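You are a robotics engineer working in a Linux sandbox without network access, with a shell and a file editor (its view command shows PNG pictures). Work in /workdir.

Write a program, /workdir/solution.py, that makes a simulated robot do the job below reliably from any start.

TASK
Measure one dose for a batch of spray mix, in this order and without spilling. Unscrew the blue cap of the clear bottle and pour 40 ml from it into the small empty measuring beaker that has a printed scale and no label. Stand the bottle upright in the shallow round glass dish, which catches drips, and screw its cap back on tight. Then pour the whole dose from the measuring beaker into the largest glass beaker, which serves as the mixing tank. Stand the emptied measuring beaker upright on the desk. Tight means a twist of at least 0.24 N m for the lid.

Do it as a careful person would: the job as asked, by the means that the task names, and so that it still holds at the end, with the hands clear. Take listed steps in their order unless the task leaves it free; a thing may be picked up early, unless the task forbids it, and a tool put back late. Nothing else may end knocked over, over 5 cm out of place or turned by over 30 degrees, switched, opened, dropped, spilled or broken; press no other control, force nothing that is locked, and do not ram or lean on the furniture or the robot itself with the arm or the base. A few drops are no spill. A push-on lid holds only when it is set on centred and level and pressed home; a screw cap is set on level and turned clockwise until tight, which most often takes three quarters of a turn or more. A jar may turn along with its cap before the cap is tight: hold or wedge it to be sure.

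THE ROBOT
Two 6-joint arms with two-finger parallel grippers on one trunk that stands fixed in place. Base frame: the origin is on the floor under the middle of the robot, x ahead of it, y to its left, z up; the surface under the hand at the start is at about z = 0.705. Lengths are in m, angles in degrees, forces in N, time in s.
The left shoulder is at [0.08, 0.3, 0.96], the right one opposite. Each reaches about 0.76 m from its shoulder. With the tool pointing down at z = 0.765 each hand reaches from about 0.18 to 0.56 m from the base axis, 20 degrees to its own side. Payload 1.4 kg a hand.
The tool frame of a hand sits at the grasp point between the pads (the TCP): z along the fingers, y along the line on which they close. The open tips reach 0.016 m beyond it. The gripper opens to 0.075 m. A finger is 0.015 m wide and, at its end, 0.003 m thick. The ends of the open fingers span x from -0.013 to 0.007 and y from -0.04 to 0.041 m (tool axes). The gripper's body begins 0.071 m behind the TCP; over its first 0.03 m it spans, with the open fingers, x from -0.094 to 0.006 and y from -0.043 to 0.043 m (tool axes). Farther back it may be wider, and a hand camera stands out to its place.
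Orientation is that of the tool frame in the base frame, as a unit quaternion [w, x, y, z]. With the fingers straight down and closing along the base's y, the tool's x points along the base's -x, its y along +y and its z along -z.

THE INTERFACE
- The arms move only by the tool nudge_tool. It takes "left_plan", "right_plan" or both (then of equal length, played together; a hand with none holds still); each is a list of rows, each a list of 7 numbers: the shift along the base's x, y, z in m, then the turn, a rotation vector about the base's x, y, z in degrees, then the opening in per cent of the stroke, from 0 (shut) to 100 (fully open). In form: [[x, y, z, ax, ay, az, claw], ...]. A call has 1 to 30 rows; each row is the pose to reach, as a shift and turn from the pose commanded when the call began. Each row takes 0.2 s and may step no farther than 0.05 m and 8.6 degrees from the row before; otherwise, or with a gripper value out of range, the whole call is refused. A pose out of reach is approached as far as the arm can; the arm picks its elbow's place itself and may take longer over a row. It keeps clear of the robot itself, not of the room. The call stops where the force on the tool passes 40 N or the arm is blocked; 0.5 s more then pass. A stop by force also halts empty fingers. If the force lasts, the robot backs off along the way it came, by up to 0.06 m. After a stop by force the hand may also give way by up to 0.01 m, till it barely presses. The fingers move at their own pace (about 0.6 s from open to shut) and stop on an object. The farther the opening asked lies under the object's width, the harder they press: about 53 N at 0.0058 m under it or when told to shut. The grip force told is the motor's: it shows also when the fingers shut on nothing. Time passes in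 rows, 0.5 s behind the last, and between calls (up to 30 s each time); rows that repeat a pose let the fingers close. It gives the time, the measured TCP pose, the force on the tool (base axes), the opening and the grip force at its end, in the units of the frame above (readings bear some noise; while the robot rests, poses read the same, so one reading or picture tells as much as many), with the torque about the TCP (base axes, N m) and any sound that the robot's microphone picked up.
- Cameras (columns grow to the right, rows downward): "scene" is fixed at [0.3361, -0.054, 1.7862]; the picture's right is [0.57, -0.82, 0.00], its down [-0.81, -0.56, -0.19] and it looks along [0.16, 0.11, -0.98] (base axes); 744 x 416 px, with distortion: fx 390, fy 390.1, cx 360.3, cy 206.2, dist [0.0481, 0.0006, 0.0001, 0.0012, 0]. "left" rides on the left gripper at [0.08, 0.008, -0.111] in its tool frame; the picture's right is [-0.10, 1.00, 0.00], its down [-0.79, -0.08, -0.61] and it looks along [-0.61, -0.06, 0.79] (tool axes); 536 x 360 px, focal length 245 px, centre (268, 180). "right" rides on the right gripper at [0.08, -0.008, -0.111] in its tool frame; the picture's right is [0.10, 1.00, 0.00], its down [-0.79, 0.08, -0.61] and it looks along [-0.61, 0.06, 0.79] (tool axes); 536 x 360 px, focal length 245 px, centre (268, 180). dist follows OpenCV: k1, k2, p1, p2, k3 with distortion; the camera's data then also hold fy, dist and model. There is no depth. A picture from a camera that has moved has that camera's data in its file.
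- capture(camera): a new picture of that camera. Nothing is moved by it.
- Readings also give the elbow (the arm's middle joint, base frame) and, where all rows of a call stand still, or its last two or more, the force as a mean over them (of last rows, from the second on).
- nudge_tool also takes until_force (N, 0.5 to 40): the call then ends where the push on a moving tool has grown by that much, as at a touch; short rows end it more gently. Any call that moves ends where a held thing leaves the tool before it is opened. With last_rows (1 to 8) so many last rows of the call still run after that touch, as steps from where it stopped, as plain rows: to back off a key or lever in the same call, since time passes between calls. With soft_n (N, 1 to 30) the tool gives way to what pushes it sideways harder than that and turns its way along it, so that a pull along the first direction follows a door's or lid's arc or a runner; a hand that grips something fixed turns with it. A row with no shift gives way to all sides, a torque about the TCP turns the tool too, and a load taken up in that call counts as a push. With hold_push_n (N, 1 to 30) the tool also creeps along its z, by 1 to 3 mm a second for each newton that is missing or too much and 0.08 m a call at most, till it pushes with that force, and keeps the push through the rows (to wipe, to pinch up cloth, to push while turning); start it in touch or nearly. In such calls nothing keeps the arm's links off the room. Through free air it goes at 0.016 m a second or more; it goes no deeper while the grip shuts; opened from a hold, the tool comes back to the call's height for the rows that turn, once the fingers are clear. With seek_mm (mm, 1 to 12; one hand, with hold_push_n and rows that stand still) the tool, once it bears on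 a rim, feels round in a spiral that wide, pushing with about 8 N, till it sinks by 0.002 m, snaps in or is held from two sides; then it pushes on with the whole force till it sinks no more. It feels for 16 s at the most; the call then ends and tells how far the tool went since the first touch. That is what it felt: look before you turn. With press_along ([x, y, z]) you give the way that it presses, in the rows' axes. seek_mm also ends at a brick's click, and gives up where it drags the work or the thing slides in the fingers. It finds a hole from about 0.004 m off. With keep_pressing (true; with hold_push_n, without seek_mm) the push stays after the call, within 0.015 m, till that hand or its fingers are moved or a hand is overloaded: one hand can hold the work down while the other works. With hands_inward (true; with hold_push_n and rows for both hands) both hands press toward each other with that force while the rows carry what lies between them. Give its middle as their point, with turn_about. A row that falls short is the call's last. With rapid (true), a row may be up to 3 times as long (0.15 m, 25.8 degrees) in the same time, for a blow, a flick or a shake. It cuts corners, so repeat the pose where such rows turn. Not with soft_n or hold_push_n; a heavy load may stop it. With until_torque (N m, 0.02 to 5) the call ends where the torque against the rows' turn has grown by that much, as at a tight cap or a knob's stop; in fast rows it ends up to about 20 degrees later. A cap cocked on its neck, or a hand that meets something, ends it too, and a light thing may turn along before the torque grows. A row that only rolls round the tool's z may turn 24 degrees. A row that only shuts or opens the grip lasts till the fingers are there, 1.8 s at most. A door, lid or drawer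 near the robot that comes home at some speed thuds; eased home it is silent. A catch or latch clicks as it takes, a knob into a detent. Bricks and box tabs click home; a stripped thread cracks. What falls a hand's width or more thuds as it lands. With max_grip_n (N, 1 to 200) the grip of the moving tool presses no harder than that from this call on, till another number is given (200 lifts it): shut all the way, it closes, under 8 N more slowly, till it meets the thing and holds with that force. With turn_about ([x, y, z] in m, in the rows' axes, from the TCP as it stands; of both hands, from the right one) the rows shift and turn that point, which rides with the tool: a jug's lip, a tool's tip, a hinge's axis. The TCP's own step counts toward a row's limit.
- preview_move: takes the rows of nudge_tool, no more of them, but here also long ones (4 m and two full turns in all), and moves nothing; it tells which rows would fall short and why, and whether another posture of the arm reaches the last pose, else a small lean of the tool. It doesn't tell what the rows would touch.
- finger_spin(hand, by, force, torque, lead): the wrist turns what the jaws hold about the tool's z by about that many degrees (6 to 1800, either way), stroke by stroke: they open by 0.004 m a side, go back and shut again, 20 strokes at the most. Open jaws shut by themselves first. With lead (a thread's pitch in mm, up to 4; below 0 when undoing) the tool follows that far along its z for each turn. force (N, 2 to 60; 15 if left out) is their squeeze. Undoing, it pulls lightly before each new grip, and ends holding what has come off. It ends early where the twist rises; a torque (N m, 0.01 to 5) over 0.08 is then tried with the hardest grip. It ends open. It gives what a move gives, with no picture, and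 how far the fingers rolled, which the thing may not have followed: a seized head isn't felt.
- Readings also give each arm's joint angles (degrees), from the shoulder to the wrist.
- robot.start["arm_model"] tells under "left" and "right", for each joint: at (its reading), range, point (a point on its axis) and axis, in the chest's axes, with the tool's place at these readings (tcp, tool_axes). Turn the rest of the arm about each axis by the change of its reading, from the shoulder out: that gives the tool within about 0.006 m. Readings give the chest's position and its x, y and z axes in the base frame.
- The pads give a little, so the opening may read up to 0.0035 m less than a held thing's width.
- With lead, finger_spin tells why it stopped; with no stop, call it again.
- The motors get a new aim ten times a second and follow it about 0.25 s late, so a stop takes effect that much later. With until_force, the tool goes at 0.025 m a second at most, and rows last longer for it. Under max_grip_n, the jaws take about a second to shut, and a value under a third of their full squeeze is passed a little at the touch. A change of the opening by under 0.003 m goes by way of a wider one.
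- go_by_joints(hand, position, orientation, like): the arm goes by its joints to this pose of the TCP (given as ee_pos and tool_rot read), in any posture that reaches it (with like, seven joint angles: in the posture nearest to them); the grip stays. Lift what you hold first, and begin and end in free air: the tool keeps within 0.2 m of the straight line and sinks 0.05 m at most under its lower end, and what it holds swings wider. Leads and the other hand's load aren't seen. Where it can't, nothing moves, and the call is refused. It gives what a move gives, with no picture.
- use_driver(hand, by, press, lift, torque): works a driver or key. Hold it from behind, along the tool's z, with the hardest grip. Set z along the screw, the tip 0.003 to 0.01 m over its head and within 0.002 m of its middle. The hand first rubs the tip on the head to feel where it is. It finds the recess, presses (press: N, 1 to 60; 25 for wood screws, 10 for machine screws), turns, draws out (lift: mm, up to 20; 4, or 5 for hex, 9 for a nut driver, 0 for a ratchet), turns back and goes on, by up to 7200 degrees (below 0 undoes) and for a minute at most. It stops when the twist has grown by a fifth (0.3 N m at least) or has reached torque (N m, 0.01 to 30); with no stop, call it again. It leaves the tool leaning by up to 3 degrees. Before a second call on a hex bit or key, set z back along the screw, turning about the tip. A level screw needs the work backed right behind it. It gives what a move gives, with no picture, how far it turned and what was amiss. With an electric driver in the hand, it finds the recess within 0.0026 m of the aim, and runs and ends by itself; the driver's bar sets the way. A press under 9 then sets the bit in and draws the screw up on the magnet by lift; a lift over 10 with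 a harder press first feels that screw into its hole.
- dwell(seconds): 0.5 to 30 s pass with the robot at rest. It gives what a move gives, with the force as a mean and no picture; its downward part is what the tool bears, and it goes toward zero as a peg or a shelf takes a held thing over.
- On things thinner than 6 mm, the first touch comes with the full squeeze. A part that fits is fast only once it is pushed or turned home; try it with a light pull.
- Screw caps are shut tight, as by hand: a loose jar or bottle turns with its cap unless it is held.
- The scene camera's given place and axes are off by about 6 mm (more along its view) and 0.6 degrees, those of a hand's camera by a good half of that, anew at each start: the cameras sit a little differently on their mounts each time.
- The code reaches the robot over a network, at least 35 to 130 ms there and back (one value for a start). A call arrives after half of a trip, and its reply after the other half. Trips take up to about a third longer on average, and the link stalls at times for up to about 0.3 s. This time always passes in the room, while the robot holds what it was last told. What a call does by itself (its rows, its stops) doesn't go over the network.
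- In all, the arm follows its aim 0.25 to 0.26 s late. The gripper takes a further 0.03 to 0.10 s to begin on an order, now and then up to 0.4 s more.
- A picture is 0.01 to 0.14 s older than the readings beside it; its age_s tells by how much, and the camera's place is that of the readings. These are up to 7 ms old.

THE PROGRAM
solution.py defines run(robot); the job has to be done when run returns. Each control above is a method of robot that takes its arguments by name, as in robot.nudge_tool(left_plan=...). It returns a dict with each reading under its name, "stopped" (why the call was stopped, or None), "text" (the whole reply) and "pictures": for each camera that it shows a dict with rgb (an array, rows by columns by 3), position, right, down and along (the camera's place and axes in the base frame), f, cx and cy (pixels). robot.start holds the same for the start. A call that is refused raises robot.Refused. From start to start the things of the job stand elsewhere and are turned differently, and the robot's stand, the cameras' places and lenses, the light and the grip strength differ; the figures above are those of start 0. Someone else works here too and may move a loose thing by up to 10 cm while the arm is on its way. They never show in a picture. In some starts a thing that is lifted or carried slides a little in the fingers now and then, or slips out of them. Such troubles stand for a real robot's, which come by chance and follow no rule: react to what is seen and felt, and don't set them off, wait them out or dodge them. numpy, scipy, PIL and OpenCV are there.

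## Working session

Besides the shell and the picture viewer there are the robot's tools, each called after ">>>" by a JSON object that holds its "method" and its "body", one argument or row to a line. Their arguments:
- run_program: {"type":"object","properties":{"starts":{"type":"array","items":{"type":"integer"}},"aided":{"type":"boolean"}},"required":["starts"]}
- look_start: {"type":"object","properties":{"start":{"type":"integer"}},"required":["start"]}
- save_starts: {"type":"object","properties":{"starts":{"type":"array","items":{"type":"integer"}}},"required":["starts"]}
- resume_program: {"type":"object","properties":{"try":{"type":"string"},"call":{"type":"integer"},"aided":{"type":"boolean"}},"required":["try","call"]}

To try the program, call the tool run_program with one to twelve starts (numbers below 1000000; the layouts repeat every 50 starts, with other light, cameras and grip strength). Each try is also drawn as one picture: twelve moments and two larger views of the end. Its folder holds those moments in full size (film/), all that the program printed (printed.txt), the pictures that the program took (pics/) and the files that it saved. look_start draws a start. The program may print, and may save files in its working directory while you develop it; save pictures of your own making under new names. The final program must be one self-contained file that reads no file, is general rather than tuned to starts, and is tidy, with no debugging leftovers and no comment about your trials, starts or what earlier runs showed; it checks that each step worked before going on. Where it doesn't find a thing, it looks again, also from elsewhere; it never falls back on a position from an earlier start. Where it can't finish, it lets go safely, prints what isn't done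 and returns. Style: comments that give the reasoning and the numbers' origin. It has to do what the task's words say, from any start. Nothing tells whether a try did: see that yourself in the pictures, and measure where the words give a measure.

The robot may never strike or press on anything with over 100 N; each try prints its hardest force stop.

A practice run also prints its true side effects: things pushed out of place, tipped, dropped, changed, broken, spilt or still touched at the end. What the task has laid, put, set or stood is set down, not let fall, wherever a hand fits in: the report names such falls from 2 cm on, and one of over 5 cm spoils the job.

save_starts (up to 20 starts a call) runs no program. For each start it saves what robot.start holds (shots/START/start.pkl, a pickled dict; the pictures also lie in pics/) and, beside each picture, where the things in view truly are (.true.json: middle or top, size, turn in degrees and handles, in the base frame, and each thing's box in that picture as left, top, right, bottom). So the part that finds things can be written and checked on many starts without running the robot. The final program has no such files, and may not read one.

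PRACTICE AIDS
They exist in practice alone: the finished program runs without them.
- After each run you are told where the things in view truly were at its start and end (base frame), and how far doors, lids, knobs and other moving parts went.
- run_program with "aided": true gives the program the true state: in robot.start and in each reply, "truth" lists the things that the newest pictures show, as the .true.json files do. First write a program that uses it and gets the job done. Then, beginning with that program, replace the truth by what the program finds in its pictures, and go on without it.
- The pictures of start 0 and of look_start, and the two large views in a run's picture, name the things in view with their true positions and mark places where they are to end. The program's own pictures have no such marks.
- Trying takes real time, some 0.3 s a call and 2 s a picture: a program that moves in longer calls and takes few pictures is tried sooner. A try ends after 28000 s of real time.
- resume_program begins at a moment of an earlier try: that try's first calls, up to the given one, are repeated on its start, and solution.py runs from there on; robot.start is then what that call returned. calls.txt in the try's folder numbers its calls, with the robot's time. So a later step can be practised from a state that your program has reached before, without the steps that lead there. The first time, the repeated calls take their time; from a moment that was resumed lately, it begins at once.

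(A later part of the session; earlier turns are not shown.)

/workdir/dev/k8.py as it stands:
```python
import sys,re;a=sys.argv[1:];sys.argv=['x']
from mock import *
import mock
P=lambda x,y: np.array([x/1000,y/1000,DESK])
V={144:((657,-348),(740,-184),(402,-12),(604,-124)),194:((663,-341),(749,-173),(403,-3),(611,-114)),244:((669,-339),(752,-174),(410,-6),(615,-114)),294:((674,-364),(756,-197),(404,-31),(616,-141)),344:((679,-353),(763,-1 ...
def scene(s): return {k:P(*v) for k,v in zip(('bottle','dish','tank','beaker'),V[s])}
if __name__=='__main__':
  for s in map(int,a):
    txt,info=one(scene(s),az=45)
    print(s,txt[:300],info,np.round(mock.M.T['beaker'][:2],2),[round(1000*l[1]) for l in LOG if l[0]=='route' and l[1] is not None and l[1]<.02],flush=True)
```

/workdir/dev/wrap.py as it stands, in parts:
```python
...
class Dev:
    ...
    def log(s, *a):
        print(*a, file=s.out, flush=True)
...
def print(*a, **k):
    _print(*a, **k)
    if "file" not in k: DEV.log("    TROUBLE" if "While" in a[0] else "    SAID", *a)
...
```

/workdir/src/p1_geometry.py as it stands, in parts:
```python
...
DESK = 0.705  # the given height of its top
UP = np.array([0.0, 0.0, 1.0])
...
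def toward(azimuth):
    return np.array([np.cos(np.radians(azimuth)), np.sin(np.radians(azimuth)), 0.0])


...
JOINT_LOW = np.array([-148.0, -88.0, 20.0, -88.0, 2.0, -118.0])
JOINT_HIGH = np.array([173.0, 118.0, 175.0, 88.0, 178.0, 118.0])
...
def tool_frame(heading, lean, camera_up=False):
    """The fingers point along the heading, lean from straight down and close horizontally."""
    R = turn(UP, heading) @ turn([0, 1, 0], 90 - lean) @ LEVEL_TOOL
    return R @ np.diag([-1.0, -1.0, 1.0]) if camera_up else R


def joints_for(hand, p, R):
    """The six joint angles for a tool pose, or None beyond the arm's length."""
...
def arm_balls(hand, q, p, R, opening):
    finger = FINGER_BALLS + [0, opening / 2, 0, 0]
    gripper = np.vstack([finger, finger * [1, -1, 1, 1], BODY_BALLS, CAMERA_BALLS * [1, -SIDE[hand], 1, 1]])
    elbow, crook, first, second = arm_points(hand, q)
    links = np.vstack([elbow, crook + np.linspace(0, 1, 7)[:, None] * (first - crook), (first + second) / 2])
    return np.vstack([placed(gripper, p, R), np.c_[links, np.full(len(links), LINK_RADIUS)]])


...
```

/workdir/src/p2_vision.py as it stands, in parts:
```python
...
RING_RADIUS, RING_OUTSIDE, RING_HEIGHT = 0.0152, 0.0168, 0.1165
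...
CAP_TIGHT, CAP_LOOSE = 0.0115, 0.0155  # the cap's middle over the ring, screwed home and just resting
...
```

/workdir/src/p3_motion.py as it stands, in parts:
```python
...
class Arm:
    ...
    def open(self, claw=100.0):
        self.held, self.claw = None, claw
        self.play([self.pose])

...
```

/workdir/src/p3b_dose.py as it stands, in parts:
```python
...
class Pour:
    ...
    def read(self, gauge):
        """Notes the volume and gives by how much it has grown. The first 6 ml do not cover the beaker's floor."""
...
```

```bash
cd /workdir; for r in runs/0{1,2,3}*; do if [ -f $r/log.txt ]; then echo "$r $(grep -m1 '^    survey' $r/log.txt | cut -c1-120) $(head -1 $r/log.txt | grep -o '|[BbDT]([^)]*)' | tr '\n' ' ')"; fi; done | tail -70; sed -n 1,60p src/p1_geometry.py
```

```text
runs/018_start106  |B(331,-131,771) |b(450,-20,741) |D(491,-339,712) |T(368,189,768) 
runs/018_start109     survey {'bottle': '(444,-271)', 'dish': '(617,-165)', 'tank': '(415,46)', 'beaker': '(500,-63)'} front 0.350 back 0. |B(446,-286,771) |b(500,-70,741) |D(620,-172,712) |T(414,41,768) 
runs/018_start110     survey {'bottle': '(370,-254)', 'dish': '(566,-111)', 'tank': '(365,204)', 'beaker': '(443,-17)'} front 0.290 back 0 |B(380,-260,771) |b(450,-20,741) |D(573,-115,712) |T(372,196,768) 
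runs/018_start111     survey {'bottle': '(380,-259)', 'dish': '(500,-308)', 'tank': '(423,181)', 'beaker': '(444,-75)'} front 0.290 back 0 |B(387,-255,771) |b(450,-70,741) |D(507,-299,712) |T(429,184,768) 
runs/018_start112     survey {'bottle': '(415,-351)', 'dish': '(547,-129)', 'tank': '(508,262)', 'beaker': '(497,-21)'} front 0.345 back 0 |B(417,-351,771) |b(500,-20,741) |D(551,-127,712) |T(515,265,768) 
runs/018_start116     survey {'bottle': '(410,-56)', 'dish': '(528,-237)', 'tank': '(565,193)', 'beaker': '(502,32)'} front 0.350 back 0.6 |B(409,-57,771) |b(500,30,741) |D(526,-236,712) |T(561,191,768) 
runs/018_start118     survey {'bottle': '(408,-227)', 'dish': '(511,-417)', 'tank': '(363,179)', 'beaker': '(449,-67)'} front 0.295 back 0 |B(410,-231,771) |b(450,-70,741) |D(511,-421,712) |T(368,174,768) 
runs/018_start119     survey {'bottle': '(499,-187)', 'dish': '(518,-358)', 'tank': '(454,277)', 'beaker': '(431,-26)'} front 0.280 back 0 |B(517,-186,771) |b(450,-20,741) |D(538,-360,712) |T(475,288,768) 
runs/020_start153     survey {'bottle': '(358,-154)', 'dish': '(515,-378)', 'tank': '(417,222)', 'beaker': '(452,-13)'} front 0.310 back 0 |B(353,-150,771) |b(450,-20,741) |D(519,-360,712) |T(411,226,768) 
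runs/020_start156  |B(331,-131,771) |b(450,-20,741) |D(491,-339,712) |T(368,189,768) 
runs/020_start159     survey {'bottle': '(450,-287)', 'dish': '(605,-159)', 'tank': '(420,46)', 'beaker': '(505,-70)'} front 0.335 back 0. |B(446,-286,771) |b(500,-70,741) |D(620,-172,712) |T(414,41,768) 
runs/020_start162     survey {'bottle': '(413,-345)', 'dish': '(551,-112)', 'tank': '(513,273)', 'beaker': '(507,-20)'} front 0.350 back 0 |B(417,-351,771) |b(500,-20,741) |D(551,-127,712) |T(515,265,768) 
runs/021_start102     survey {'bottle': '(363,-245)', 'dish': '(502,-184)', 'tank': '(360,91)', 'beaker': '(436,-9)'} front 0.280 back 0.5 |B(377,-258,771) |b(450,-20,741) |D(518,-196,712) |T(373,81,768) 
runs/021_start103     survey {'bottle': '(338,-148)', 'dish': '(503,-360)', 'tank': '(396,228)', 'beaker': '(434,-19)'} front 0.280 back 0 |B(353,-150,771) |b(450,-20,741) |D(519,-360,712) |T(411,226,768) 
runs/021_start106     survey {'bottle': '(330,-130)', 'dish': '(495,-345)', 'tank': '(365,196)', 'beaker': '(452,-16)'} front 0.295 back 0 |B(331,-131,771) |b(450,-20,741) |D(491,-339,712) |T(368,189,768) 
runs/021_start109     survey {'bottle': '(444,-271)', 'dish': '(617,-165)', 'tank': '(415,46)', 'beaker': '(500,-63)'} front 0.350 back 0. |B(446,-286,771) |b(500,-70,741) |D(620,-172,712) |T(414,41,768) 
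runs/021_start112     survey {'bottle': '(415,-351)', 'dish': '(547,-129)', 'tank': '(508,262)', 'beaker': '(497,-21)'} front 0.345 back 0 |B(417,-351,771) |b(500,-20,741) |D(551,-127,712) |T(515,265,768) 
runs/021_start116     survey {'bottle': '(410,-56)', 'dish': '(528,-237)', 'tank': '(565,193)', 'beaker': '(502,32)'} front 0.350 back 0.6 |B(409,-57,771) |b(500,30,741) |D(526,-236,712) |T(561,191,768) 
runs/021_start151     survey {'bottle': '(377,-256)', 'dish': '(484,-337)', 'tank': '(448,257)', 'beaker': '(413,-61)'} front 0.265 back 0 |B(365,-266,771) |b(400,-70,741) |D(470,-347,712) |T(434,245,768) 
runs/021_start157     survey {'bottle': '(381,-154)', 'dish': '(425,-318)', 'tank': '(514,292)', 'beaker': '(451,-18)'} front 0.300 back 0 |B(380,-157,771) |b(450,-20,741) |D(423,-320,712) |T(512,293,768) 
runs/021_start158     survey {'bottle': '(295,-231)', 'dish': '(451,-315)', 'tank': '(348,245)', 'beaker': '(397,36)'} front 0.245 back 0. |B(297,-239,771) |b(400,30,741) |D(452,-323,712) |T(353,240,768) 
runs/021_start163     survey {'bottle': '(378,-322)', 'dish': '(520,-171)', 'tank': '(437,222)', 'beaker': '(454,-18)'} front 0.305 back 0 |B(372,-325,771) |b(450,-20,741) |D(515,-172,712) |T(435,221,768) 
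runs/021_start166     survey {'bottle': '(402,-53)', 'dish': '(519,-231)', 'tank': '(554,197)', 'beaker': '(493,36)'} front 0.340 back 0.6 |B(409,-57,771) |b(500,30,741) |D(526,-236,712) |T(561,191,768) 
runs/021_start167     survey {'bottle': '(329,-75)', 'dish': '(498,-92)', 'tank': '(484,326)', 'beaker': '(440,18)'} front 0.290 back 0.59 |B(338,-65,771) |b(450,30,741) |D(507,-80,712) |T(494,334,768) 
runs/022_start116     survey {'bottle': '(410,-56)', 'dish': '(528,-237)', 'tank': '(565,193)', 'beaker': '(502,32)'} front 0.350 back 0.6 |B(409,-57,771) |b(500,30,741) |D(526,-236,712) |T(561,191,768) 
runs/023_start20     survey {'bottle': '(408,-288)', 'dish': '(476,-170)', 'tank': '(480,346)', 'beaker': '(500,40)'} front 0.350 back 0. 
runs/023_start21     survey {'bottle': '(359,-208)', 'dish': '(504,-179)', 'tank': '(391,150)', 'beaker': '(448,-22)'} front 0.295 back 0 
runs/023_start22     survey {'bottle': '(409,-385)', 'dish': '(432,-219)', 'tank': '(391,84)', 'beaker': '(453,-73)'} front 0.300 back 0. 
runs/023_start23     survey {'bottle': '(535,-69)', 'dish': '(581,-232)', 'tank': '(477,259)', 'beaker': '(504,19)'} front 0.355 back 0.6 
runs/023_start24     survey {'bottle': '(327,-195)', 'dish': '(425,-276)', 'tank': '(440,207)', 'beaker': '(401,27)'} front 0.250 back 0. 
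runs/023_start25     survey {'bottle': '(383,-335)', 'dish': '(517,-278)', 'tank': '(373,219)', 'beaker': '(442,-15)'} front 0.290 back 0 
runs/023_start26     survey {'bottle': '(386,-176)', 'dish': '(573,-201)', 'tank': '(467,121)', 'beaker': '(498,-22)'} front 0.350 back 0 
runs/023_start27     survey {'bottle': '(292,-222)', 'dish': '(515,-101)', 'tank': '(354,81)', 'beaker': '(401,-23)'} front 0.255 back 0. 
runs/023_start28     survey {'bottle': '(302,-192)', 'dish': '(397,-351)', 'tank': '(343,236)', 'beaker': '(397,-18)'} front 0.225 back 0 
runs/023_start29     survey {'bottle': '(334,-165)', 'dish': '(483,-113)', 'tank': '(392,216)', 'beaker': '(443,-16)'} front 0.295 back 0 
runs/023_start30     survey {'bottle': '(397,-208)', 'dish': '(529,-263)', 'tank': '(502,132)', 'beaker': '(453,-63)'} front 0.305 back 0 
runs/023_start31     survey {'bottle': '(380,-323)', 'dish': '(553,-218)', 'tank': '(454,81)', 'beaker': '(463,-15)'} front 0.310 back 0. 
runs/024_start52     survey {'bottle': '(390,-256)', 'dish': '(532,-195)', 'tank': '(384,79)', 'beaker': '(462,-21)'} front 0.310 back 0. |B(377,-258,771) |b(450,-20,741) |D(518,-196,712) |T(373,81,768) 
runs/024_start81     survey {'bottle': '(387,-333)', 'dish': '(562,-232)', 'tank': '(463,69)', 'beaker': '(473,-28)'} front 0.320 back 0. |B(366,-330,771) |b(450,-20,741) |D(536,-224,712) |T(441,75,768) 
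runs/025_start131     survey {'bottle': '(371,-332)', 'dish': '(541,-227)', 'tank': '(444,74)', 'beaker': '(453,-22)'} front 0.305 back 0. 
runs/025_start216     survey {'bottle': '(407,-57)', 'dish': '(525,-239)', 'tank': '(563,193)', 'beaker': '(501,29)'} front 0.350 back 0.6 
runs/025_start271     survey {'bottle': '(369,-206)', 'dish': '(513,-175)', 'tank': '(401,151)', 'beaker': '(456,-21)'} front 0.305 back 0 
runs/025_start44     survey {'bottle': '(674,-350)', 'dish': '(676,-343)', 'tank': '(412,-17)', 'beaker': '(615,-122)'} front 0.335 back  
runs/025_start45     survey {'bottle': '(293,-208)', 'dish': '(428,-107)', 'tank': '(315,217)', 'beaker': '(391,23)'} front 0.245 back 0. 
runs/025_start46     survey {'bottle': '(475,-116)', 'dish': '(543,-239)', 'tank': '(517,235)', 'beaker': '(506,-11)'} front 0.355 back 0 
runs/025_start47     survey {'bottle': '(398,-156)', 'dish': '(512,-220)', 'tank': '(359,95)', 'beaker': '(463,-11)'} front 0.315 back 0. 
runs/025_start48     survey {'bottle': '(452,-257)', 'dish': '(585,-277)', 'tank': '(528,283)', 'beaker': '(512,-19)'} front 0.365 back 0 
runs/025_start49     survey {'bottle': '(391,-77)', 'dish': '(464,-281)', 'tank': '(509,310)', 'beaker': '(456,36)'} front 0.305 back 0.6 
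runs/025_start73     survey {'bottle': '(530,-53)', 'dish': '(572,-216)', 'tank': '(467,280)', 'beaker': '(497,36)'} front 0.345 back 0.6 
runs/025_start77     survey {'bottle': '(296,-213)', 'dish': '(522,-89)', 'tank': '(360,98)', 'beaker': '(410,-9)'} front 0.260 back 0.59 
runs/025_start79     survey {'bottle': '(346,-184)', 'dish': '(498,-132)', 'tank': '(403,203)', 'beaker': '(455,-31)'} front 0.305 back 0 
runs/028_start94     survey {'bottle': '(678,-329)', 'dish': '(763,-163)', 'tank': '(413,5)', 'beaker': '(622,-105)'} front 0.217 back 0. 
runs/029_start144     survey {'bottle': '(657,-348)', 'dish': '(740,-184)', 'tank': '(402,-12)', 'beaker': '(604,-124)'} front 0.192 back  |B(671,-349,771) |b(615,-120,741) |D(753,-179,712) |T(406,-10,768) 
runs/029_start194     survey {'bottle': '(663,-341)', 'dish': '(749,-173)', 'tank': '(403,-3)', 'beaker': '(611,-114)'} front 0.202 back 0 |B(671,-349,771) |b(615,-120,741) |D(753,-179,712) |T(406,-10,768) 
runs/029_start244     survey {'bottle': '(669,-339)', 'dish': '(752,-174)', 'tank': '(410,-6)', 'beaker': '(615,-114)'} front 0.207 back 0 |B(671,-349,771) |b(615,-120,741) |D(753,-179,712) |T(406,-10,768) 
runs/029_start294     survey {'bottle': '(674,-364)', 'dish': '(756,-197)', 'tank': '(404,-31)', 'beaker': '(616,-141)'} front 0.182 back  |B(671,-349,771) |b(615,-120,741) |D(753,-179,712) |T(406,-10,768) 
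runs/029_start344     survey {'bottle': '(679,-353)', 'dish': '(763,-184)', 'tank': '(411,-16)', 'beaker': '(623,-126)'} front 0.202 back  |B(671,-349,771) |b(615,-120,741) |D(753,-179,712) |T(406,-10,768) 
runs/029_start44     survey {'bottle': '(674,-350)', 'dish': '(759,-183)', 'tank': '(412,-17)', 'beaker': '(621,-124)'} front 0.202 back  |B(671,-349,771) |b(615,-120,741) |D(753,-179,712) |T(406,-10,768) 
runs/030_start244     survey {'bottle': '(669,-339)', 'dish': '(752,-174)', 'tank': '(410,-6)', 'beaker': '(615,-114)'} front 0.207 back 0 |B(671,-349,771) |b(615,-120,741) |D(753,-179,712) |T(406,-10,768) 
runs/030_start294     survey {'bottle': '(674,-364)', 'dish': '(756,-197)', 'tank': '(404,-31)', 'beaker': '(616,-141)'} front 0.182 back  |B(671,-349,771) |b(615,-120,741) |D(753,-179,712) |T(406,-10,768) 
runs/030_start302     survey {'bottle': '(375,-253)', 'dish': '(515,-195)', 'tank': '(366,81)', 'beaker': '(444,-20)'} front 0.295 back 0. |B(377,-258,771) |b(450,-20,741) |D(518,-196,712) |T(373,81,768) 
runs/030_start324     survey {'bottle': '(319,-192)', 'dish': '(416,-269)', 'tank': '(430,210)', 'beaker': '(393,29)'} front 0.230 back 0. |B(325,-192,771) |b(400,30,741) |D(422,-272,712) |T(439,210,768) 
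runs/030_start328     survey {'bottle': '(300,-189)', 'dish': '(394,-348)', 'tank': '(336,234)', 'beaker': '(389,-16)'} front 0.240 back 0 |B(308,-196,771) |b(400,-20,741) |D(403,-355,712) |T(345,233,768) 
runs/030_start331     survey {'bottle': '(363,-329)', 'dish': '(532,-227)', 'tank': '(435,73)', 'beaker': '(446,-20)'} front 0.295 back 0. |B(366,-330,771) |b(450,-20,741) |D(536,-224,712) |T(441,75,768) 
runs/030_start344     survey {'bottle': '(679,-353)', 'dish': '(763,-184)', 'tank': '(411,-16)', 'beaker': '(623,-126)'} front 0.202 back  |B(671,-349,771) |b(615,-120,741) |D(753,-179,712) |T(406,-10,768) 
runs/030_start345     survey {'bottle': '(303,-204)', 'dish': '(440,-98)', 'tank': '(323,228)', 'beaker': '(401,32)'} front 0.250 back 0.5 |B(301,-203,771) |b(400,30,741) |D(436,-99,712) |T(321,224,768) 
runs/030_start394     survey {'bottle': '(672,-349)', 'dish': '(756,-181)', 'tank': '(406,-11)', 'beaker': '(617,-122)'} front 0.197 back  |B(671,-349,771) |b(615,-120,741) |D(753,-179,712) |T(406,-10,768) 
runs/030_start44     survey {'bottle': '(674,-350)', 'dish': '(759,-183)', 'tank': '(412,-17)', 'beaker': '(621,-124)'} front 0.202 back  |B(671,-349,771) |b(615,-120,741) |D(753,-179,712) |T(406,-10,768) 
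runs/030_start444     survey {'bottle': '(663,-346)', 'dish': '(745,-181)', 'tank': '(402,-10)', 'beaker': '(609,-123)'} front 0.197 back  |B(671,-349,771) |b(615,-120,741) |D(753,-179,712) |T(406,-10,768) 
runs/030_start494     survey {'bottle': '(679,-333)', 'dish': '(763,-169)', 'tank': '(418,-3)', 'beaker': '(627,-111)'} front 0.217 back 0 |B(671,-349,771) |b(615,-120,741) |D(753,-179,712) |T(406,-10,768) 
"""Measure 40 ml from the bottle into the measuring beaker, recap the bottle in the dish, tip the dose into the tank.

The right hand holds the bottle throughout. The left hand unscrews the cap, keeps it while its camera
watches the pour, and screws it on again. The cap needs both hands and the dish usually lies beyond the left
one, so the bottle is slid over in its dish for capping and slid back. Whichever hand has more room then
empties the measuring beaker.

The pose readings are off by millimetres and degrees, but a hand's camera is fixed to its fingers, so every
fine step is aimed by that hand's own camera from close by. The sizes of the things are those measured in
pictures of them; their places are found anew each time. Lengths are in m and angles in degrees.
"""
import contextlib
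import itertools

import cv2
import numpy as np
from scipy.ndimage import map_coordinates
from scipy.optimize import least_squares, minimize
from scipy.spatial.transform import Rotation

# ---------------------------------------------------------------------------------------------- geometry

DESK = 0.705  # the given height of its top
UP = np.array([0.0, 0.0, 1.0])
SIDE = {"left": -1.0, "right": 1.0}


def unit(v):
    return v / (np.linalg.norm(v) + 1e-12)


def flat(v):
    return np.array([v[0], v[1], 0.0])


def on_desk(p):
    return np.array([p[0], p[1], DESK])


def apart(a, b):
    """Distance seen from above."""
    return float(np.hypot(a[0] - b[0], a[1] - b[1]))


def toward(azimuth):
    return np.array([np.cos(np.radians(azimuth)), np.sin(np.radians(azimuth)), 0.0])


def azimuth_of(v):
    return float(np.degrees(np.arctan2(v[1], v[0])))


def from_rotvec(v):
    return cv2.Rodrigues(np.radians(np.asarray(v, float)))[0]


def rotvec(R):
    return np.degrees(Rotation.from_matrix(R).as_rotvec())
```

```bash
cd /workdir; ls runs/030_start444 runs/030_start444/film; grep -n -E 'STOP|TROUBLE|plan_station|other arm' runs/030_start444/log.txt | cut -c1-330 | head -20; grep -n -E 'STOP|TROUBLE|plan_station|other arm' runs/030_start494/log.txt | cut -c1-330 | head -20;  grep -h 'plan_station' runs/030_start{244,344,394,302,324,328,331,345}/log.txt; sed -n 60,188p src/p1_geometry.py
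```

```text
runs/030_start444:
calls.txt
film
film.png
log.txt
pics
printed.txt
rec.pkl
solution.py
views.pkl

runs/030_start444/film:
00_0s.png
01_46s.png
02_70s.png
03_95s.png
04_114s.png
05_143s.png
06_179s.png
07_216s.png
08_272s.png
09_358s.png
10_441s.png
11_538s.png
102:    plan_station (520,-20) 99 -87
347:    plan_station (520,-20) 99 -87
483:316 t385 recap>screw_tight>regrip_cap>grip_cap>settle L1 d(-4,16,2) r(1,-0,1) c72 ->(558,-50,844) F(-3,2,-1) M(-9,-22,-10) o54.3  STOP:stopped in row 1 (left hand): the arm was blocked (hand on the other arm); the commanded pose is now the measured one TXT:stops so far: 1 stopped in row 1 (left hand): the arm was blocked (ha
484:    TROUBLE While trying to screw the cap on tight: the left arm was stopped: stopped in row 1 (left hand): the arm was blocked (hand on the other arm); the commanded pose is now the measured one
489:    plan_station (520,-20) 99 -87
530:354 t418 recap>screw_tight>regrip_cap>twist L3 d(1,-8,29) r(-0,0,17) c72 ->(540,-52,816) F(2,-2,-0) M(-2,0,1) o53.8  STOP:stopped in row 3 (left hand): the held thing left the tool; the commanded pose is now the measured one TXT:stops so far: 1 stopped in row 3 (left hand): the held thing left the tool; the commanded pose is
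531:    TROUBLE While trying to screw the cap on tight: the left arm was stopped: stopped in row 3 (left hand): the held thing left the tool; the commanded pose is now the measured one
536:    plan_station (520,-20) 99 -87
569:385 t443 recap>reach_for_cap>grip_cap>settle L1 d(-2,1,-5) r(0,0,0) c100 ->(535,-64,833) F(1,0,-0) M(-6,-4,-4) o75.1  STOP:stopped in row 1 (left hand): the force on the tool passed its limit at 40 N (the readings are from after the stop) (hand on the other arm); the commanded pose is now the measured one TXT:stops so far: 2
570:    TROUBLE While trying to screw the cap on tight: the left arm was stopped: stopped in row 1 (left hand): the force on the tool passed its limit at 40 N (the readings are from after the stop) (hand on the other arm); the commanded pose is now the measured one
575:    plan_station (520,-20) 99 -95
612:419 t469 recap>reach_for_cap>grip_cap>settle L1 d(3,-9,-2) r(-0,0,0) c100 ->(547,-66,842) F(0,0,-1) M(-11,-2,-8) o75.0  STOP:stopped in row 1 (left hand): the force on the tool passed its limit at 40 N (the readings are from after the stop) (hand on the other arm); the commanded pose is now the measured one TXT:left hand out
613:    TROUBLE While trying to screw the cap on tight: the left arm was stopped: stopped in row 1 (left hand): the force on the tool passed its limit at 40 N (the readings are from after the stop) (hand on the other arm); the commanded pose is now the measured one
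618:    plan_station (520,-20) 99 -95
706:    TROUBLE While trying to screw the cap on tight: the left hand does not come to rest round the cap
101:    plan_station (540,0) 100 -84
323:    plan_station (540,0) 100 -84
424:283 t378 recap>screw_tight>regrip_cap>grip_cap>settle L1 d(0,-6,-6) r(0,0,-0) c72 ->(564,-30,850) F(-8,11,7) M(-66,-8,-41) o54.0  TXT:left hand out of reach, approached as far as the arm can: row 1 (row 1: the arm would meet the other arm; short by 0.008 m and 1.0 degrees)
425:284 t379 recap>screw_tight>regrip_cap>grip_cap>settle L1 d(0,-6,-6) r(0,0,-0) c72 ->(564,-30,850) F(-7,10,8) M(-66,-8,-40) o54.0  TXT:left hand out of reach, approached as far as the arm can: row 1 (row 1: the arm would meet the other arm; short by 0.009 m and 1.0 degrees)
426:    TROUBLE While trying to screw the cap on tight: the left hand does not come to rest round the cap
428:286 t381 draw_back>withdraw>settle L5 d(-34,21,25) r(0,0,0) c100 ->(568,-16,850) F(-3,10,6) M(-71,-7,-32) o74.8  TXT:left hand out of reach, approached as far as the arm can: row 1 (row 1: the arm would meet the other arm; short by 0.009 m and 0.0 degrees)
431:    plan_station (540,0) 100 -84
492:    TROUBLE While trying to screw the cap on tight: the left hand does not come to rest round the cap
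497:    plan_station (540,0) 100 -84
555:386 t465 recap>screw_tight>regrip_cap>grip_cap>settle L1 d(5,-8,5) r(-1,-1,-0) c72 ->(585,-53,848) F(-18,13,-0) M(-87,-115,-65) o53.6  TXT:left hand out of reach, approached as far as the arm can: row 1 (row 1: the arm would meet the other arm; short by 0.01 m and 1.0 degrees)
556:387 t465 recap>screw_tight>regrip_cap>grip_cap>settle L1 d(5,-8,5) r(-1,-1,-0) c72 ->(585,-53,848) F(-17,14,0) M(-84,-107,-64) o53.6  TXT:left hand out of reach, approached as far as the arm can: row 1 (row 1: the arm would meet the other arm; short by 0.01 m and 1.0 degrees)
557:    TROUBLE While trying to screw the cap on tight: the left hand does not come to rest round the cap
562:    plan_station (540,0) 100 -84
646:458 t526 recap>screw_tight>regrip_cap>grip_cap>settle L1 d(-1,-7,-4) r(0,0,-0) c72 ->(563,-52,847) F(-8,13,6) M(-75,-14,-30) o53.0  TXT:left hand out of reach, approached as far as the arm can: row 1 (row 1: the arm would meet the other arm; short by 0.005 m and 0.0 degrees) |B(562,-51,776) t2 y52 |L(563,-52,839) t2 y93
647:459 t527 recap>screw_tight>regrip_cap>grip_cap>settle L1 d(-1,-5,-4) r(0,0,-0) c72 ->(563,-53,847) F(-8,13,7) M(-65,1,-30) o53.0  TXT:left hand out of reach, approached as far as the arm can: row 1 (row 1: the arm would meet the other arm; short by 0.007 m and 1.0 degrees)
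673:    TROUBLE While trying to screw the cap on tight: the left hand does not come to rest round the cap
678:484 t551 recap>plan_station>glance>scene PIC scene
679:    TROUBLE While trying to screw the cap on tight: there is no spot at which both hands can work on the cap
    plan_station (520,-20) 99 -87
    plan_station (520,-20) 99 -87
    plan_station (520,-20) 99 -95
    plan_station (520,-20) 99 -95
    plan_station (520,-20) 99 -95
    plan_station (520,-20) 99 -95
    plan_station (360,-140) 108 -116
    plan_station (360,-140) 108 -116
    plan_station (320,-120) 115 -110
    plan_station (320,-120) 115 -103
    plan_station (308,-197) 115 -108
    plan_station (308,-197) 103 -115
    plan_station (308,-197) 103 -115
    plan_station (380,-140) 119 -106
    plan_station (380,-160) 116 -100
    plan_station (301,-202) 102 -116
    plan_station (400,-80) 113 -108

def turn(axis, angle):
    return from_rotvec(np.asarray(axis, float) * angle)


def angle_between(a, b):
    return float(np.degrees(np.arccos(np.clip(unit(a) @ unit(b), -1, 1))))


def swing(a, b):
    """The smallest rotation that takes direction a to direction b."""
    return turn(unit(np.cross(a, b)), angle_between(a, b))


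def circle(centre, axis, radius, count=48):
    a = unit(np.cross(axis, [0.3, 0.9, 0.1]))
    t = np.linspace(0, 2 * np.pi, count, endpoint=False)[:, None]
    return centre + radius * (np.cos(t) * a + np.sin(t) * np.cross(axis, a))


# ------------------------------------------------------------------------------------------ arm and room

# Link lengths and joint ranges are those of robot.start["arm_model"], which is the same for every stand.
LEVEL_TOOL = np.array([[0.0, 0.0, 1.0], [0.0, 1.0, 0.0], [-1.0, 0.0, 0.0]])
UPPER_ARM, FOREARM, WRIST = 0.264, np.hypot(0.245, 0.06), 0.074
FOREARM_BEND = np.degrees(np.arctan2(0.06, 0.245))
WRIST_TO_TCP = np.array([0.044, 0.0, 0.1663])
# The elbow is straight at 14 degrees; its lower limit here leaves some reach for making up for sag.
JOINT_LOW = np.array([-148.0, -88.0, 20.0, -88.0, 2.0, -118.0])
JOINT_HIGH = np.array([173.0, 118.0, 175.0, 88.0, 178.0, 118.0])
STROKE = 0.075


def arm_base(hand):
    return np.array([0.06, -0.3 * SIDE[hand], 0.96])


def bearing(hand, p):
    return azimuth_of(p - arm_base(hand))


def tool_frame(heading, lean, camera_up=False):
    """The fingers point along the heading, lean from straight down and close horizontally."""
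    R = turn(UP, heading) @ turn([0, 1, 0], 90 - lean) @ LEVEL_TOOL
    return R @ np.diag([-1.0, -1.0, 1.0]) if camera_up else R


def joints_for(hand, p, R):
    """The six joint angles for a tool pose, or None beyond the arm's length."""
    side = SIDE[hand]
    wrist = p - R @ WRIST_TO_TCP - arm_base(hand)
    yaw = azimuth_of(wrist)
    M = turn(UP, -yaw) @ R @ LEVEL_TOOL.T
    pitch = (np.degrees(np.arctan2(-M[2, 0], M[0, 0])) + 135) % 360 - 45
    out = np.hypot(wrist[0], wrist[1]) - 0.02 - WRIST * np.sin(np.radians(pitch))
    up = wrist[2] - WRIST * np.cos(np.radians(pitch))
    cosine = (out ** 2 + up ** 2 - UPPER_ARM ** 2 - FOREARM ** 2) / (2 * UPPER_ARM * FOREARM)
    if abs(cosine) > 1:
        return None
    bend = np.arccos(cosine)
    shoulder = np.degrees(np.arctan2(out, up) - np.arctan2(FOREARM * np.sin(bend), UPPER_ARM + FOREARM * cosine))
    elbow = np.degrees(bend) + FOREARM_BEND
    sway, roll = np.degrees([np.arcsin(np.clip(M[1, 0], -1, 1)), np.arctan2(-M[1, 2], M[1, 1])])
    return np.array([side * yaw, shoulder, elbow, pitch - shoulder - elbow, 90 - side * sway, side * roll])


def arm_points(hand, q):
    """The elbow, the forearm's crook and the two wrist joints."""
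    outward = toward(SIDE[hand] * q[0])
    angles = np.radians([q[1], q[1] + q[2] - 90, q[1] + q[2], q[1] + q[2] + q[3]])[:, None]
    links = np.array([[UPPER_ARM], [0.06], [0.245], [WRIST]]) * (np.sin(angles) * outward + np.cos(angles) * UP)
    return arm_base(hand) + 0.02 * outward + np.cumsum(links, 0)


def pose_for(hand, q):
    side = SIDE[hand]
    R = (turn(UP, side * q[0]) @ turn([0, 1, 0], q[1] + q[2] + q[3] - 90) @ turn(UP, side * (90 - q[4]))
         @ turn([1, 0, 0], side * q[5]) @ LEVEL_TOOL)
    return arm_points(hand, q)[3] + R @ WRIST_TO_TCP, R


# The gripper as balls (x, y, z, radius in the tool frame), after the given spans of fingers, body and camera.
FINGER_BALLS = np.array([(-0.003, 0.002, 0.010, 0.007), (-0.008, 0.004, -0.010, 0.010),
                         (-0.005, 0.009, -0.030, 0.011), (-0.025, 0.007, -0.030, 0.010),
                         (-0.008, 0.016, -0.055, 0.014), (-0.040, 0.014, -0.055, 0.014)])
BODY_BALLS = np.array([(x, y, -0.083, 0.012) for x in (-0.006, -0.03, -0.058, -0.082)
                       for y in (-0.031, -0.01, 0.01, 0.031)]
                      + [(-0.044, 0, z, 0.034) for z in (-0.11, -0.138, -0.166)])
CAMERA_BALLS = np.array([(0.086, 0.008, -0.119, 0.021), (0.055, 0.008, -0.125, 0.01), (0.03, 0.008, -0.13, 0.01)])
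LINK_RADIUS = 0.047
# The shoulders and the beam that bears them, as the scene camera shows them: front, half width and top of each.
BODY = [(0.11, 0.42, 0.96), (0.165, 0.445, 0.86)]


def placed(balls, p, R):
    return np.c_[p + balls[:, :3] @ R.T, balls[:, 3]]


def arm_balls(hand, q, p, R, opening):
    finger = FINGER_BALLS + [0, opening / 2, 0, 0]
    gripper = np.vstack([finger, finger * [1, -1, 1, 1], BODY_BALLS, CAMERA_BALLS * [1, -SIDE[hand], 1, 1]])
    elbow, crook, first, second = arm_points(hand, q)
    links = np.vstack([elbow, crook + np.linspace(0, 1, 7)[:, None] * (first - crook), (first + second) / 2])
    return np.vstack([placed(gripper, p, R), np.c_[links, np.full(len(links), LINK_RADIUS)]])


def gap_to_balls(a, b):
    return float((np.linalg.norm(a[:, None, :3] - b[:, :3], axis=2) - a[:, None, 3] - b[:, 3]).min())


def gap_to_posts(balls, posts):
    """Posts are upright cylinders on the desk: rows of x, y, radius and the height of the top."""
    side = np.linalg.norm(balls[:, None, :2] - posts[:, :2], axis=2) - posts[:, 2]
    over = balls[:, None, 2] - posts[:, 3]
    distance = np.where((side > 0) & (over > 0), np.hypot(side, over), np.maximum(side, over))
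    return float((distance - balls[:, None, 3]).min())


def roomiest(options, room, enough=0.03, least=0.004):
    """Of (dislike, option) pairs the one whose room, counted up to enough, most exceeds its dislike (both in m)."""
    best, best_value = None, -np.inf
    for dislike, option in sorted(options, key=lambda pair: pair[0]):
        if enough - dislike <= best_value:
            break
        gap = min(room(option), enough)
        if gap >= least and gap - dislike > best_value:
            best, best_value = option, gap - dislike
    return best
```

```bash
cd /workdir; cat > /tmp/gap.py <<'EOF'
import sys, numpy as np
src=''.join(open(f'/workdir/src/{f}').read() for f in ['p1_geometry.py','p2_vision.py','p3_motion.py','p3b_dose.py','p4_job.py'])
exec(src)
names=['f']*12+['body']*16+['mot']*3+['cam']*3+['elbow']+['fore']*7+['wrist']
def pair(spot,rh,lh,llean=45,rlean=56,gh=0.066):
    spot=np.array([*spot,DESK])
    rp=(spot+gh*UP+0.003*toward(rh),tool_frame(rh,rlean,True))
    lp=(spot+(RING_HEIGHT+CAP_TIGHT+0.004)*UP,tool_frame(lh,llean))
    qr,ql=joints_for('right',*rp),joints_for('left',*lp)
    if qr is None or ql is None: return None
    a=arm_balls('left',ql,*lp,0.055); b=arm_balls('right',qr,*rp,0.064)
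    d=np.linalg.norm(a[:,None,:3]-b[:,:3],axis=2)-a[:,None,3]-b[:,3]
    i,j=np.unravel_index(d.argmin(),d.shape)
    sp=lambda q: np.min([q-JOINT_LOW,JOINT_HIGH-q])
    return f"{d.min()*1000:5.1f} {names[i]}{i}-{names[j]}{j} L{sp(ql):.0f} R{sp(qr):.0f}"
if __name__=='__main__':
  for spot,rh,first in (((.52,-.04),97,-88),((.52,-.02),99,-95),((.36,-.14),108,-116),((.40,-.08),113,-108)):
    print(spot,rh,first)
    for ll,rl in ((45,56),(40,52),(50,56),(55,56),(45,61)):
        print('  ',ll,rl,[pair(spot,rh,first+k,ll,rl) for k in (0,25,50)])
EOF
python3 /tmp/gap.py
```

```text
(0.52, -0.04) 97 -88
   45 56 [' 33.5 body25-cam31 L38 R19', ' 20.7 f11-cam31 L59 R19', '  3.9 f11-cam31 L65 R19']
   40 52 [' 17.7 body25-cam31 L31 R19', '  8.6 f11-cam31 L51 R19', ' -6.7 f11-cam31 L57 R19']
   50 56 [' 34.0 f0-f4 L45 R19', ' 26.3 f11-cam31 L64 R19', '  9.8 f11-cam31 L72 R19']
   55 56 [' 34.4 f0-f4 L42 R19', ' 31.9 f11-cam31 L62 R19', ' 15.7 f11-cam31 L74 R19']
   45 61 [' 36.2 f0-f2 L38 R19', ' 30.1 f11-cam31 L59 R19', ' 12.3 f11-cam31 L65 R19']
(0.52, -0.02) 99 -95
   45 56 [' 31.8 f0-f4 L33 R19', ' 26.1 f11-cam31 L59 R19', ' 10.2 f11-cam31 L68 R19']
   40 52 [' 18.3 body26-cam31 L26 R19', ' 13.7 f11-cam31 L51 R19', ' -1.1 f11-cam31 L61 R19']
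   50 56 [' 32.2 f0-f4 L38 R19', ' 31.6 f11-cam31 L57 R19', ' 16.0 f11-cam31 L75 R19']
   55 56 [' 32.7 f0-f4 L37 R19', ' 33.2 f6-f10 L54 R19', ' 21.8 f11-cam31 L73 R19']
   45 61 [' 35.8 f0-f2 L33 R18', ' 35.9 f6-f8 L59 R18', ' 18.9 f11-cam31 L68 R18']
(0.36, -0.14) 108 -116
   45 56 [' 17.6 f5-cam31 L47 R35', ' 31.2 f0-f4 L60 R35', ' 29.0 f11-cam31 L77 R35']
   40 52 ['  8.5 f5-cam31 L42 R39', ' 17.6 body26-cam31 L63 R39', ' 16.5 f11-cam31 L71 R39']
   50 56 [' 23.3 f5-cam31 L42 R35', ' 31.6 f0-f4 L57 R35', ' 33.8 f6-f10 L71 R35']
   55 56 [' 27.9 f0-body14 L37 R35', ' 32.1 f0-f4 L54 R35', ' 34.2 f6-f10 L66 R35']
   45 61 [' 24.2 f5-cam31 L47 R31', ' 35.5 f0-f4 L60 R31', ' 36.1 f6-f8 L77 R31']
(0.4, -0.08) 113 -108
   45 56 [' 19.5 f5-cam31 L47 R34', ' 31.6 f0-f4 L60 R34', ' 27.3 f11-cam31 L70 R34']
   40 52 [' 10.3 f5-cam31 L47 R38', ' 18.0 body26-cam31 L64 R38', ' 14.8 f11-cam31 L77 R38']
   50 56 [' 25.1 f5-cam31 L42 R34', ' 32.0 f0-f4 L57 R34', ' 32.7 f11-cam31 L64 R34']
   55 56 [' 28.7 f0-body14 L37 R34', ' 32.4 f0-f4 L54 R34', ' 33.5 f6-f10 L59 R34']
   45 61 [' 26.3 f5-cam31 L47 R30', ' 35.8 f0-f2 L60 R30', ' 35.9 f6-f8 L70 R30']
```

View /workdir/runs/030_start444/film/10_441s.png

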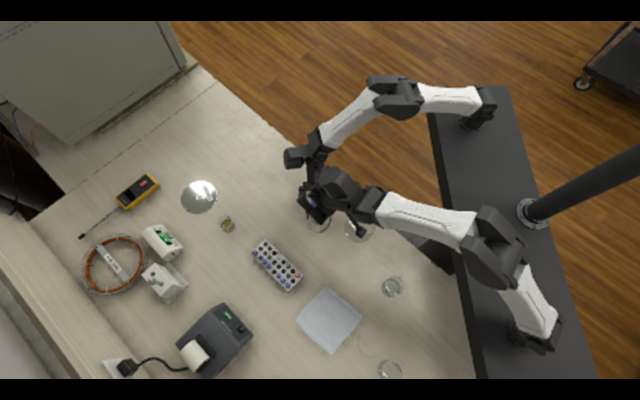

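```bash
cd /workdir; grep -n -E 'TROUBLE|plan_station' runs/030_start328/log.txt | cut -c1-200; n=$(grep -n -m1 TROUBLE runs/030_start328/log.txt | cut -d: -f1); sed -n "$((n-42)),$((n+3))p" runs/030_start328/log.txt | cut -c1-230; cat dev/k1.py; cat dev/k10.py
```

```text
25:    plan_station (308,-197) 115 -108
257:    plan_station (308,-197) 103 -115
337:    TROUBLE While trying to screw the cap on tight: the left hand does not come to rest round the cap
342:    plan_station (308,-197) 103 -115
172 t218 recap>seat_cap PIC left
    cap_from_side near(308.7,-200.5,848.9) -> (308.7,-200.5,849.1)
    fit_ring near(309.9,-204.1,830.9) -> (309.8,-203.4,831.0) ax(0,1,57)
173 t220 recap>seat_cap>press L6 d(0,0,-9) r(11,5,-0) c0 ->(311,-205,849) F(-2,5,3) M(-3,3,-5) o32.1  |L(310,-198,840) t0 y-72
174 t220 recap>seat_cap PIC left
    cap_from_side near(309.2,-202.1,846.6) -> (309.3,-202.6,846.7)
    fit_ring near(309.8,-203.4,831.0) -> (309.4,-203.7,830.4) ax(2,-1,57)
175 t222 recap>screw_tight>twist L7 d(0,0,-1) r(-0,0,-50) c0 ->(308,-206,847) F(-8,10,2) M(-10,7,16) o32.1 until_torque=0.45 |B(310,-199,775) t0 y-7 |L(310,-199,840) t0 y-121
176 t223 recap>screw_tight>shift L1 d(0,0,9) r(0,0,0) c0 ->(309,-205,848) F(-8,8,1) M(-27,17,5) o32.1 
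177 t225 recap>screw_tight>regrip_cap>open L1 d(0,0,0) r(0,0,0) c72 ->(309,-204,848) F(-0,-0,0) M(-2,0,4) o54.0 
178 t226 recap>screw_tight>regrip_cap>twist L3 d(-0,-0,-0) r(0,0,20) c72 ->(309,-201,836) F(3,-4,0) M(8,-4,-6) o54.0 
179 t227 recap>screw_tight>regrip_cap>twist L4 d(-0,-4,12) r(0,-0,31) c72 ->(309,-204,846) F(3,-5,-1) M(6,1,-9) o54.0 
180 t227 recap>screw_tight>regrip_cap>grip_cap PIC left
    cap_from_side near(309.9,-201.8,845.6) -> (309.8,-203.6,847.0)
181 t228 recap>screw_tight>regrip_cap>grip_cap>settle L1 d(1,0,5) r(0,-0,-1) c72 ->(310,-204,849) F(1,-2,-1) M(-6,0,3) o54.0 
182 t228 recap>screw_tight>regrip_cap>grip_cap PIC left
    cap_from_side near(309.8,-203.6,847.0) -> (309.7,-202.7,847.2)
183 t230 recap>screw_tight>regrip_cap>grip_cap>shut_on L1 d(0,0,0) r(0,0,0) c0 ->(310,-204,849) F(2,-3,-0) M(-1,2,2) o32.3 
184 t232 recap>screw_tight>twist L7 d(1,-2,-1) r(0,0,-50) c0 ->(310,-201,848) F(-8,10,-1) M(-13,-5,13) o32.3 until_torque=0.45 |B(309,-197,777) t0 y-6 |L(308,-197,841) t1 y-171
185 t233 recap>screw_tight>regrip_cap>open L1 d(0,0,0) r(0,0,0) c72 ->(309,-201,848) F(1,-0,-0) M(-2,-1,3) o53.8  |L(308,-197,839) t0 y-171
186 t234 recap>screw_tight>regrip_cap>twist L3 d(1,0,0) r(0,-0,20) c72 ->(311,-205,852) F(4,-6,-0) M(4,4,-5) o53.8 
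187 t236 recap>screw_tight>regrip_cap>twist L4 d(-2,4,-4) r(0,0,30) c72 ->(309,-199,847) F(4,-8,-0) M(9,3,-10) o53.8 
188 t236 recap>screw_tight>regrip_cap>grip_cap PIC left
    cap_from_side near(310.0,-200.6,846.4) -> (309.4,-202.8,846.3)
189 t237 recap>screw_tight>regrip_cap>grip_cap>settle L1 d(0,-3,4) r(-0,0,0) c72 ->(308,-200,848) F(0,2,-1) M(0,-1,-4) o53.8 
190 t238 recap>screw_tight>regrip_cap>grip_cap>settle L1 d(1,-3,3) r(-0,0,-0) c72 ->(311,-206,856) F(-2,6,-1) M(-4,-6,-5) o53.8 
191 t238 recap>screw_tight>regrip_cap>grip_cap PIC left
    cap_from_side near(309.4,-202.8,846.3) -> (307.5,-201.0,846.5)
192 t239 recap>screw_tight>regrip_cap>grip_cap>settle L1 d(-3,5,-6) r(1,1,0) c72 ->(309,-204,853) F(4,-6,-1) M(12,0,-3) o53.8 
193 t240 recap>screw_tight>regrip_cap>grip_cap>settle L1 d(-2,3,-2) r(0,0,-0) c72 ->(306,-199,845) F(0,-0,-1) M(3,-7,-6) o53.8 
194 t240 recap>screw_tight>regrip_cap>grip_cap PIC left
    cap_from_side near(307.5,-201.0,846.5) -> (309.7,-206.2,845.2)
195 t241 recap>screw_tight>regrip_cap>grip_cap>settle L1 d(4,-8,4) r(-0,-0,-0) c72 ->(309,-206,856) F(-2,4,-1) M(-4,-7,-5) o53.8 
196 t241 recap>screw_tight>regrip_cap>grip_cap>settle L1 d(1,0,-7) r(1,0,-0) c72 ->(309,-206,854) F(-2,5,2) M(2,1,0) o53.8 
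197 t241 recap>screw_tight>regrip_cap>grip_cap PIC left
    cap_from_side near(309.7,-206.2,845.2) -> (307.6,-201.1,846.3)
198 t242 recap>screw_tight>regrip_cap>grip_cap>settle L1 d(-1,5,-4) r(0,0,-0) c72 ->(308,-206,853) F(1,-2,2) M(8,0,-3) o53.8 
199 t243 recap>screw_tight>regrip_cap>grip_cap>settle L1 d(-1,5,-2) r(0,0,-0) c72 ->(306,-197,842) F(-3,6,-0) M(-8,-3,9) o53.8 
200 t243 recap>screw_tight>regrip_cap>grip_cap PIC left
    cap_from_side near(307.6,-201.1,846.3) -> (311.6,-205.8,844.6)
201 t244 recap>screw_tight>regrip_cap>grip_cap>settle L1 d(6,-9,7) r(-1,-0,0) c72 ->(310,-206,852) F(-1,0,1) M(3,0,8) o53.8 
202 t245 recap>screw_tight>regrip_cap>grip_cap>settle L1 d(1,1,-4) r(0,0,0) c72 ->(311,-206,850) F(-2,4,1) M(4,1,10) o53.8 
    TROUBLE While trying to screw the cap on tight: the left hand does not come to rest round the cap
203 t247 draw_back>open L1 d(0,0,0) r(0,0,0) c100 ->(310,-206,850) F(1,0,0) M(2,0,-1) o75.2 
204 t248 draw_back>withdraw>settle L5 d(-17,36,25) r(0,0,0) c100 ->(294,-169,865) F(2,-5,-2) M(1,2,3) o75.2 
205 t249 draw_back>withdraw>settle L1 d(-1,-1,10) r(-1,-0,-0) c100 ->(295,-170,876) F(1,-3,-2) M(-5,-2,3) o75.2 
import sys,re;a=sys.argv[1:];sys.argv=['x']
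from mock import *
import mock
S=pickle.load(open('seen.pk','rb'));by={}
for s,o in S.items(): by[s%50 if s%50!=44 else s]=(s,o)
for k in sorted(by)[int(a[0])::2]:
    s,(T,az,fr)=by[k];txt,info=one(T,az=az)
    r=[round(1000*l[1]) for l in LOG if l[0]=='route' and l[1] is not None and l[1]<.015]
    print(s,txt,re.sub(r'c\d+ p\d+ ','',info),r or '','FETCH' if any('fetch' in l[0] or 'far' in l[0] for l in LOG) else '',flush=True)
import sys,re;A=sys.argv[1:];sys.argv=['x']
from k8 import *
for s in range(int(A[0]),int(A[1])):
    g=np.random.default_rng(s);T0=dict(bottle=P(671,-349),beaker=P(615,-120),dish=P(753,-179),tank=P(406,-10))
    d=np.r_[g.normal(0,[.007,.012]),0];T={k:v+d+np.r_[g.normal(0,.002,2),0] for k,v in T0.items()}
    txt,info=one(T,az=45)
    print(s,txt[:200],re.sub(r'c\d+ p\d+ ','',info),np.round(mock.M.T['beaker'][:2],2),[l[1] and round(1000*l[1]) for l in LOG if l[0]=='route' and (l[1] is None or l[1]<.02)],flush=True)
```

```bash
cd /workdir; cat > /tmp/shove.py <<'EOF'
import re,glob,numpy as np
for f in sorted(glob.glob('runs/*/log.txt')):
    last={}
    for line in open(f):
        m=re.match(r'(\d+) t(\d+) (\S+)',line)
        if not m: continue
        hands=[np.array(list(map(float,h))) for h in re.findall(r'->\((-?\d+),(-?\d+),(-?\d+)\)',line)]
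        for k,x,y,z in re.findall(r'\|([BbDT])\((-?\d+),(-?\d+),(-?\d+)\)',line):
            p=np.array([x,y,z],float)
            if k in last:
                d=np.linalg.norm(p[:2]-last[k][:2])
                if d>8 and abs(p[2]-last[k][2])<2 and p[2]<775 and (' o75' in line or 'PIC' in line or k in 'T' or all(np.linalg.norm(h[:2]-p[:2])>45 for h in hands)) and 'slide' not in line and 'fetch_dish' not in line:
                    print(f.split('/')[1],m.group(1),m.group(3),k,round(d))
            last[k]=p
EOF
python3 /tmp/shove.py | head -60
```

```text
012_start5 11 uncap>take_bottle>settle b 40
012_start5 12 uncap>take_bottle>settle b 53
015_start14 810 spill>take_beaker>settle b 25
018_start116 202 give_up>set_aside>let_go>open T 11
021_start116 197 give_up>set_aside>let_go>open T 13
029_start144 338 draw_back>withdraw>settle D 14
029_start244 372 pour_dose>meter>tip_to b 14
030_start345 269 empty_beaker>take_beaker>approach>travel T 68
030_start394 6 fetch_beaker>take_beaker>approach>travel b 48
030_start394 7 fetch_beaker>take_beaker>approach>wait b 12
030_start44 469 recap>reach_for_cap>grip_cap>settle D 9
030_start44 475 recap>reach_for_cap>grip_cap>settle D 9
030_start44 478 draw_back>withdraw>settle D 9
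030_start444 410 recap>reach_for_cap>grip_cap>settle D 9
```

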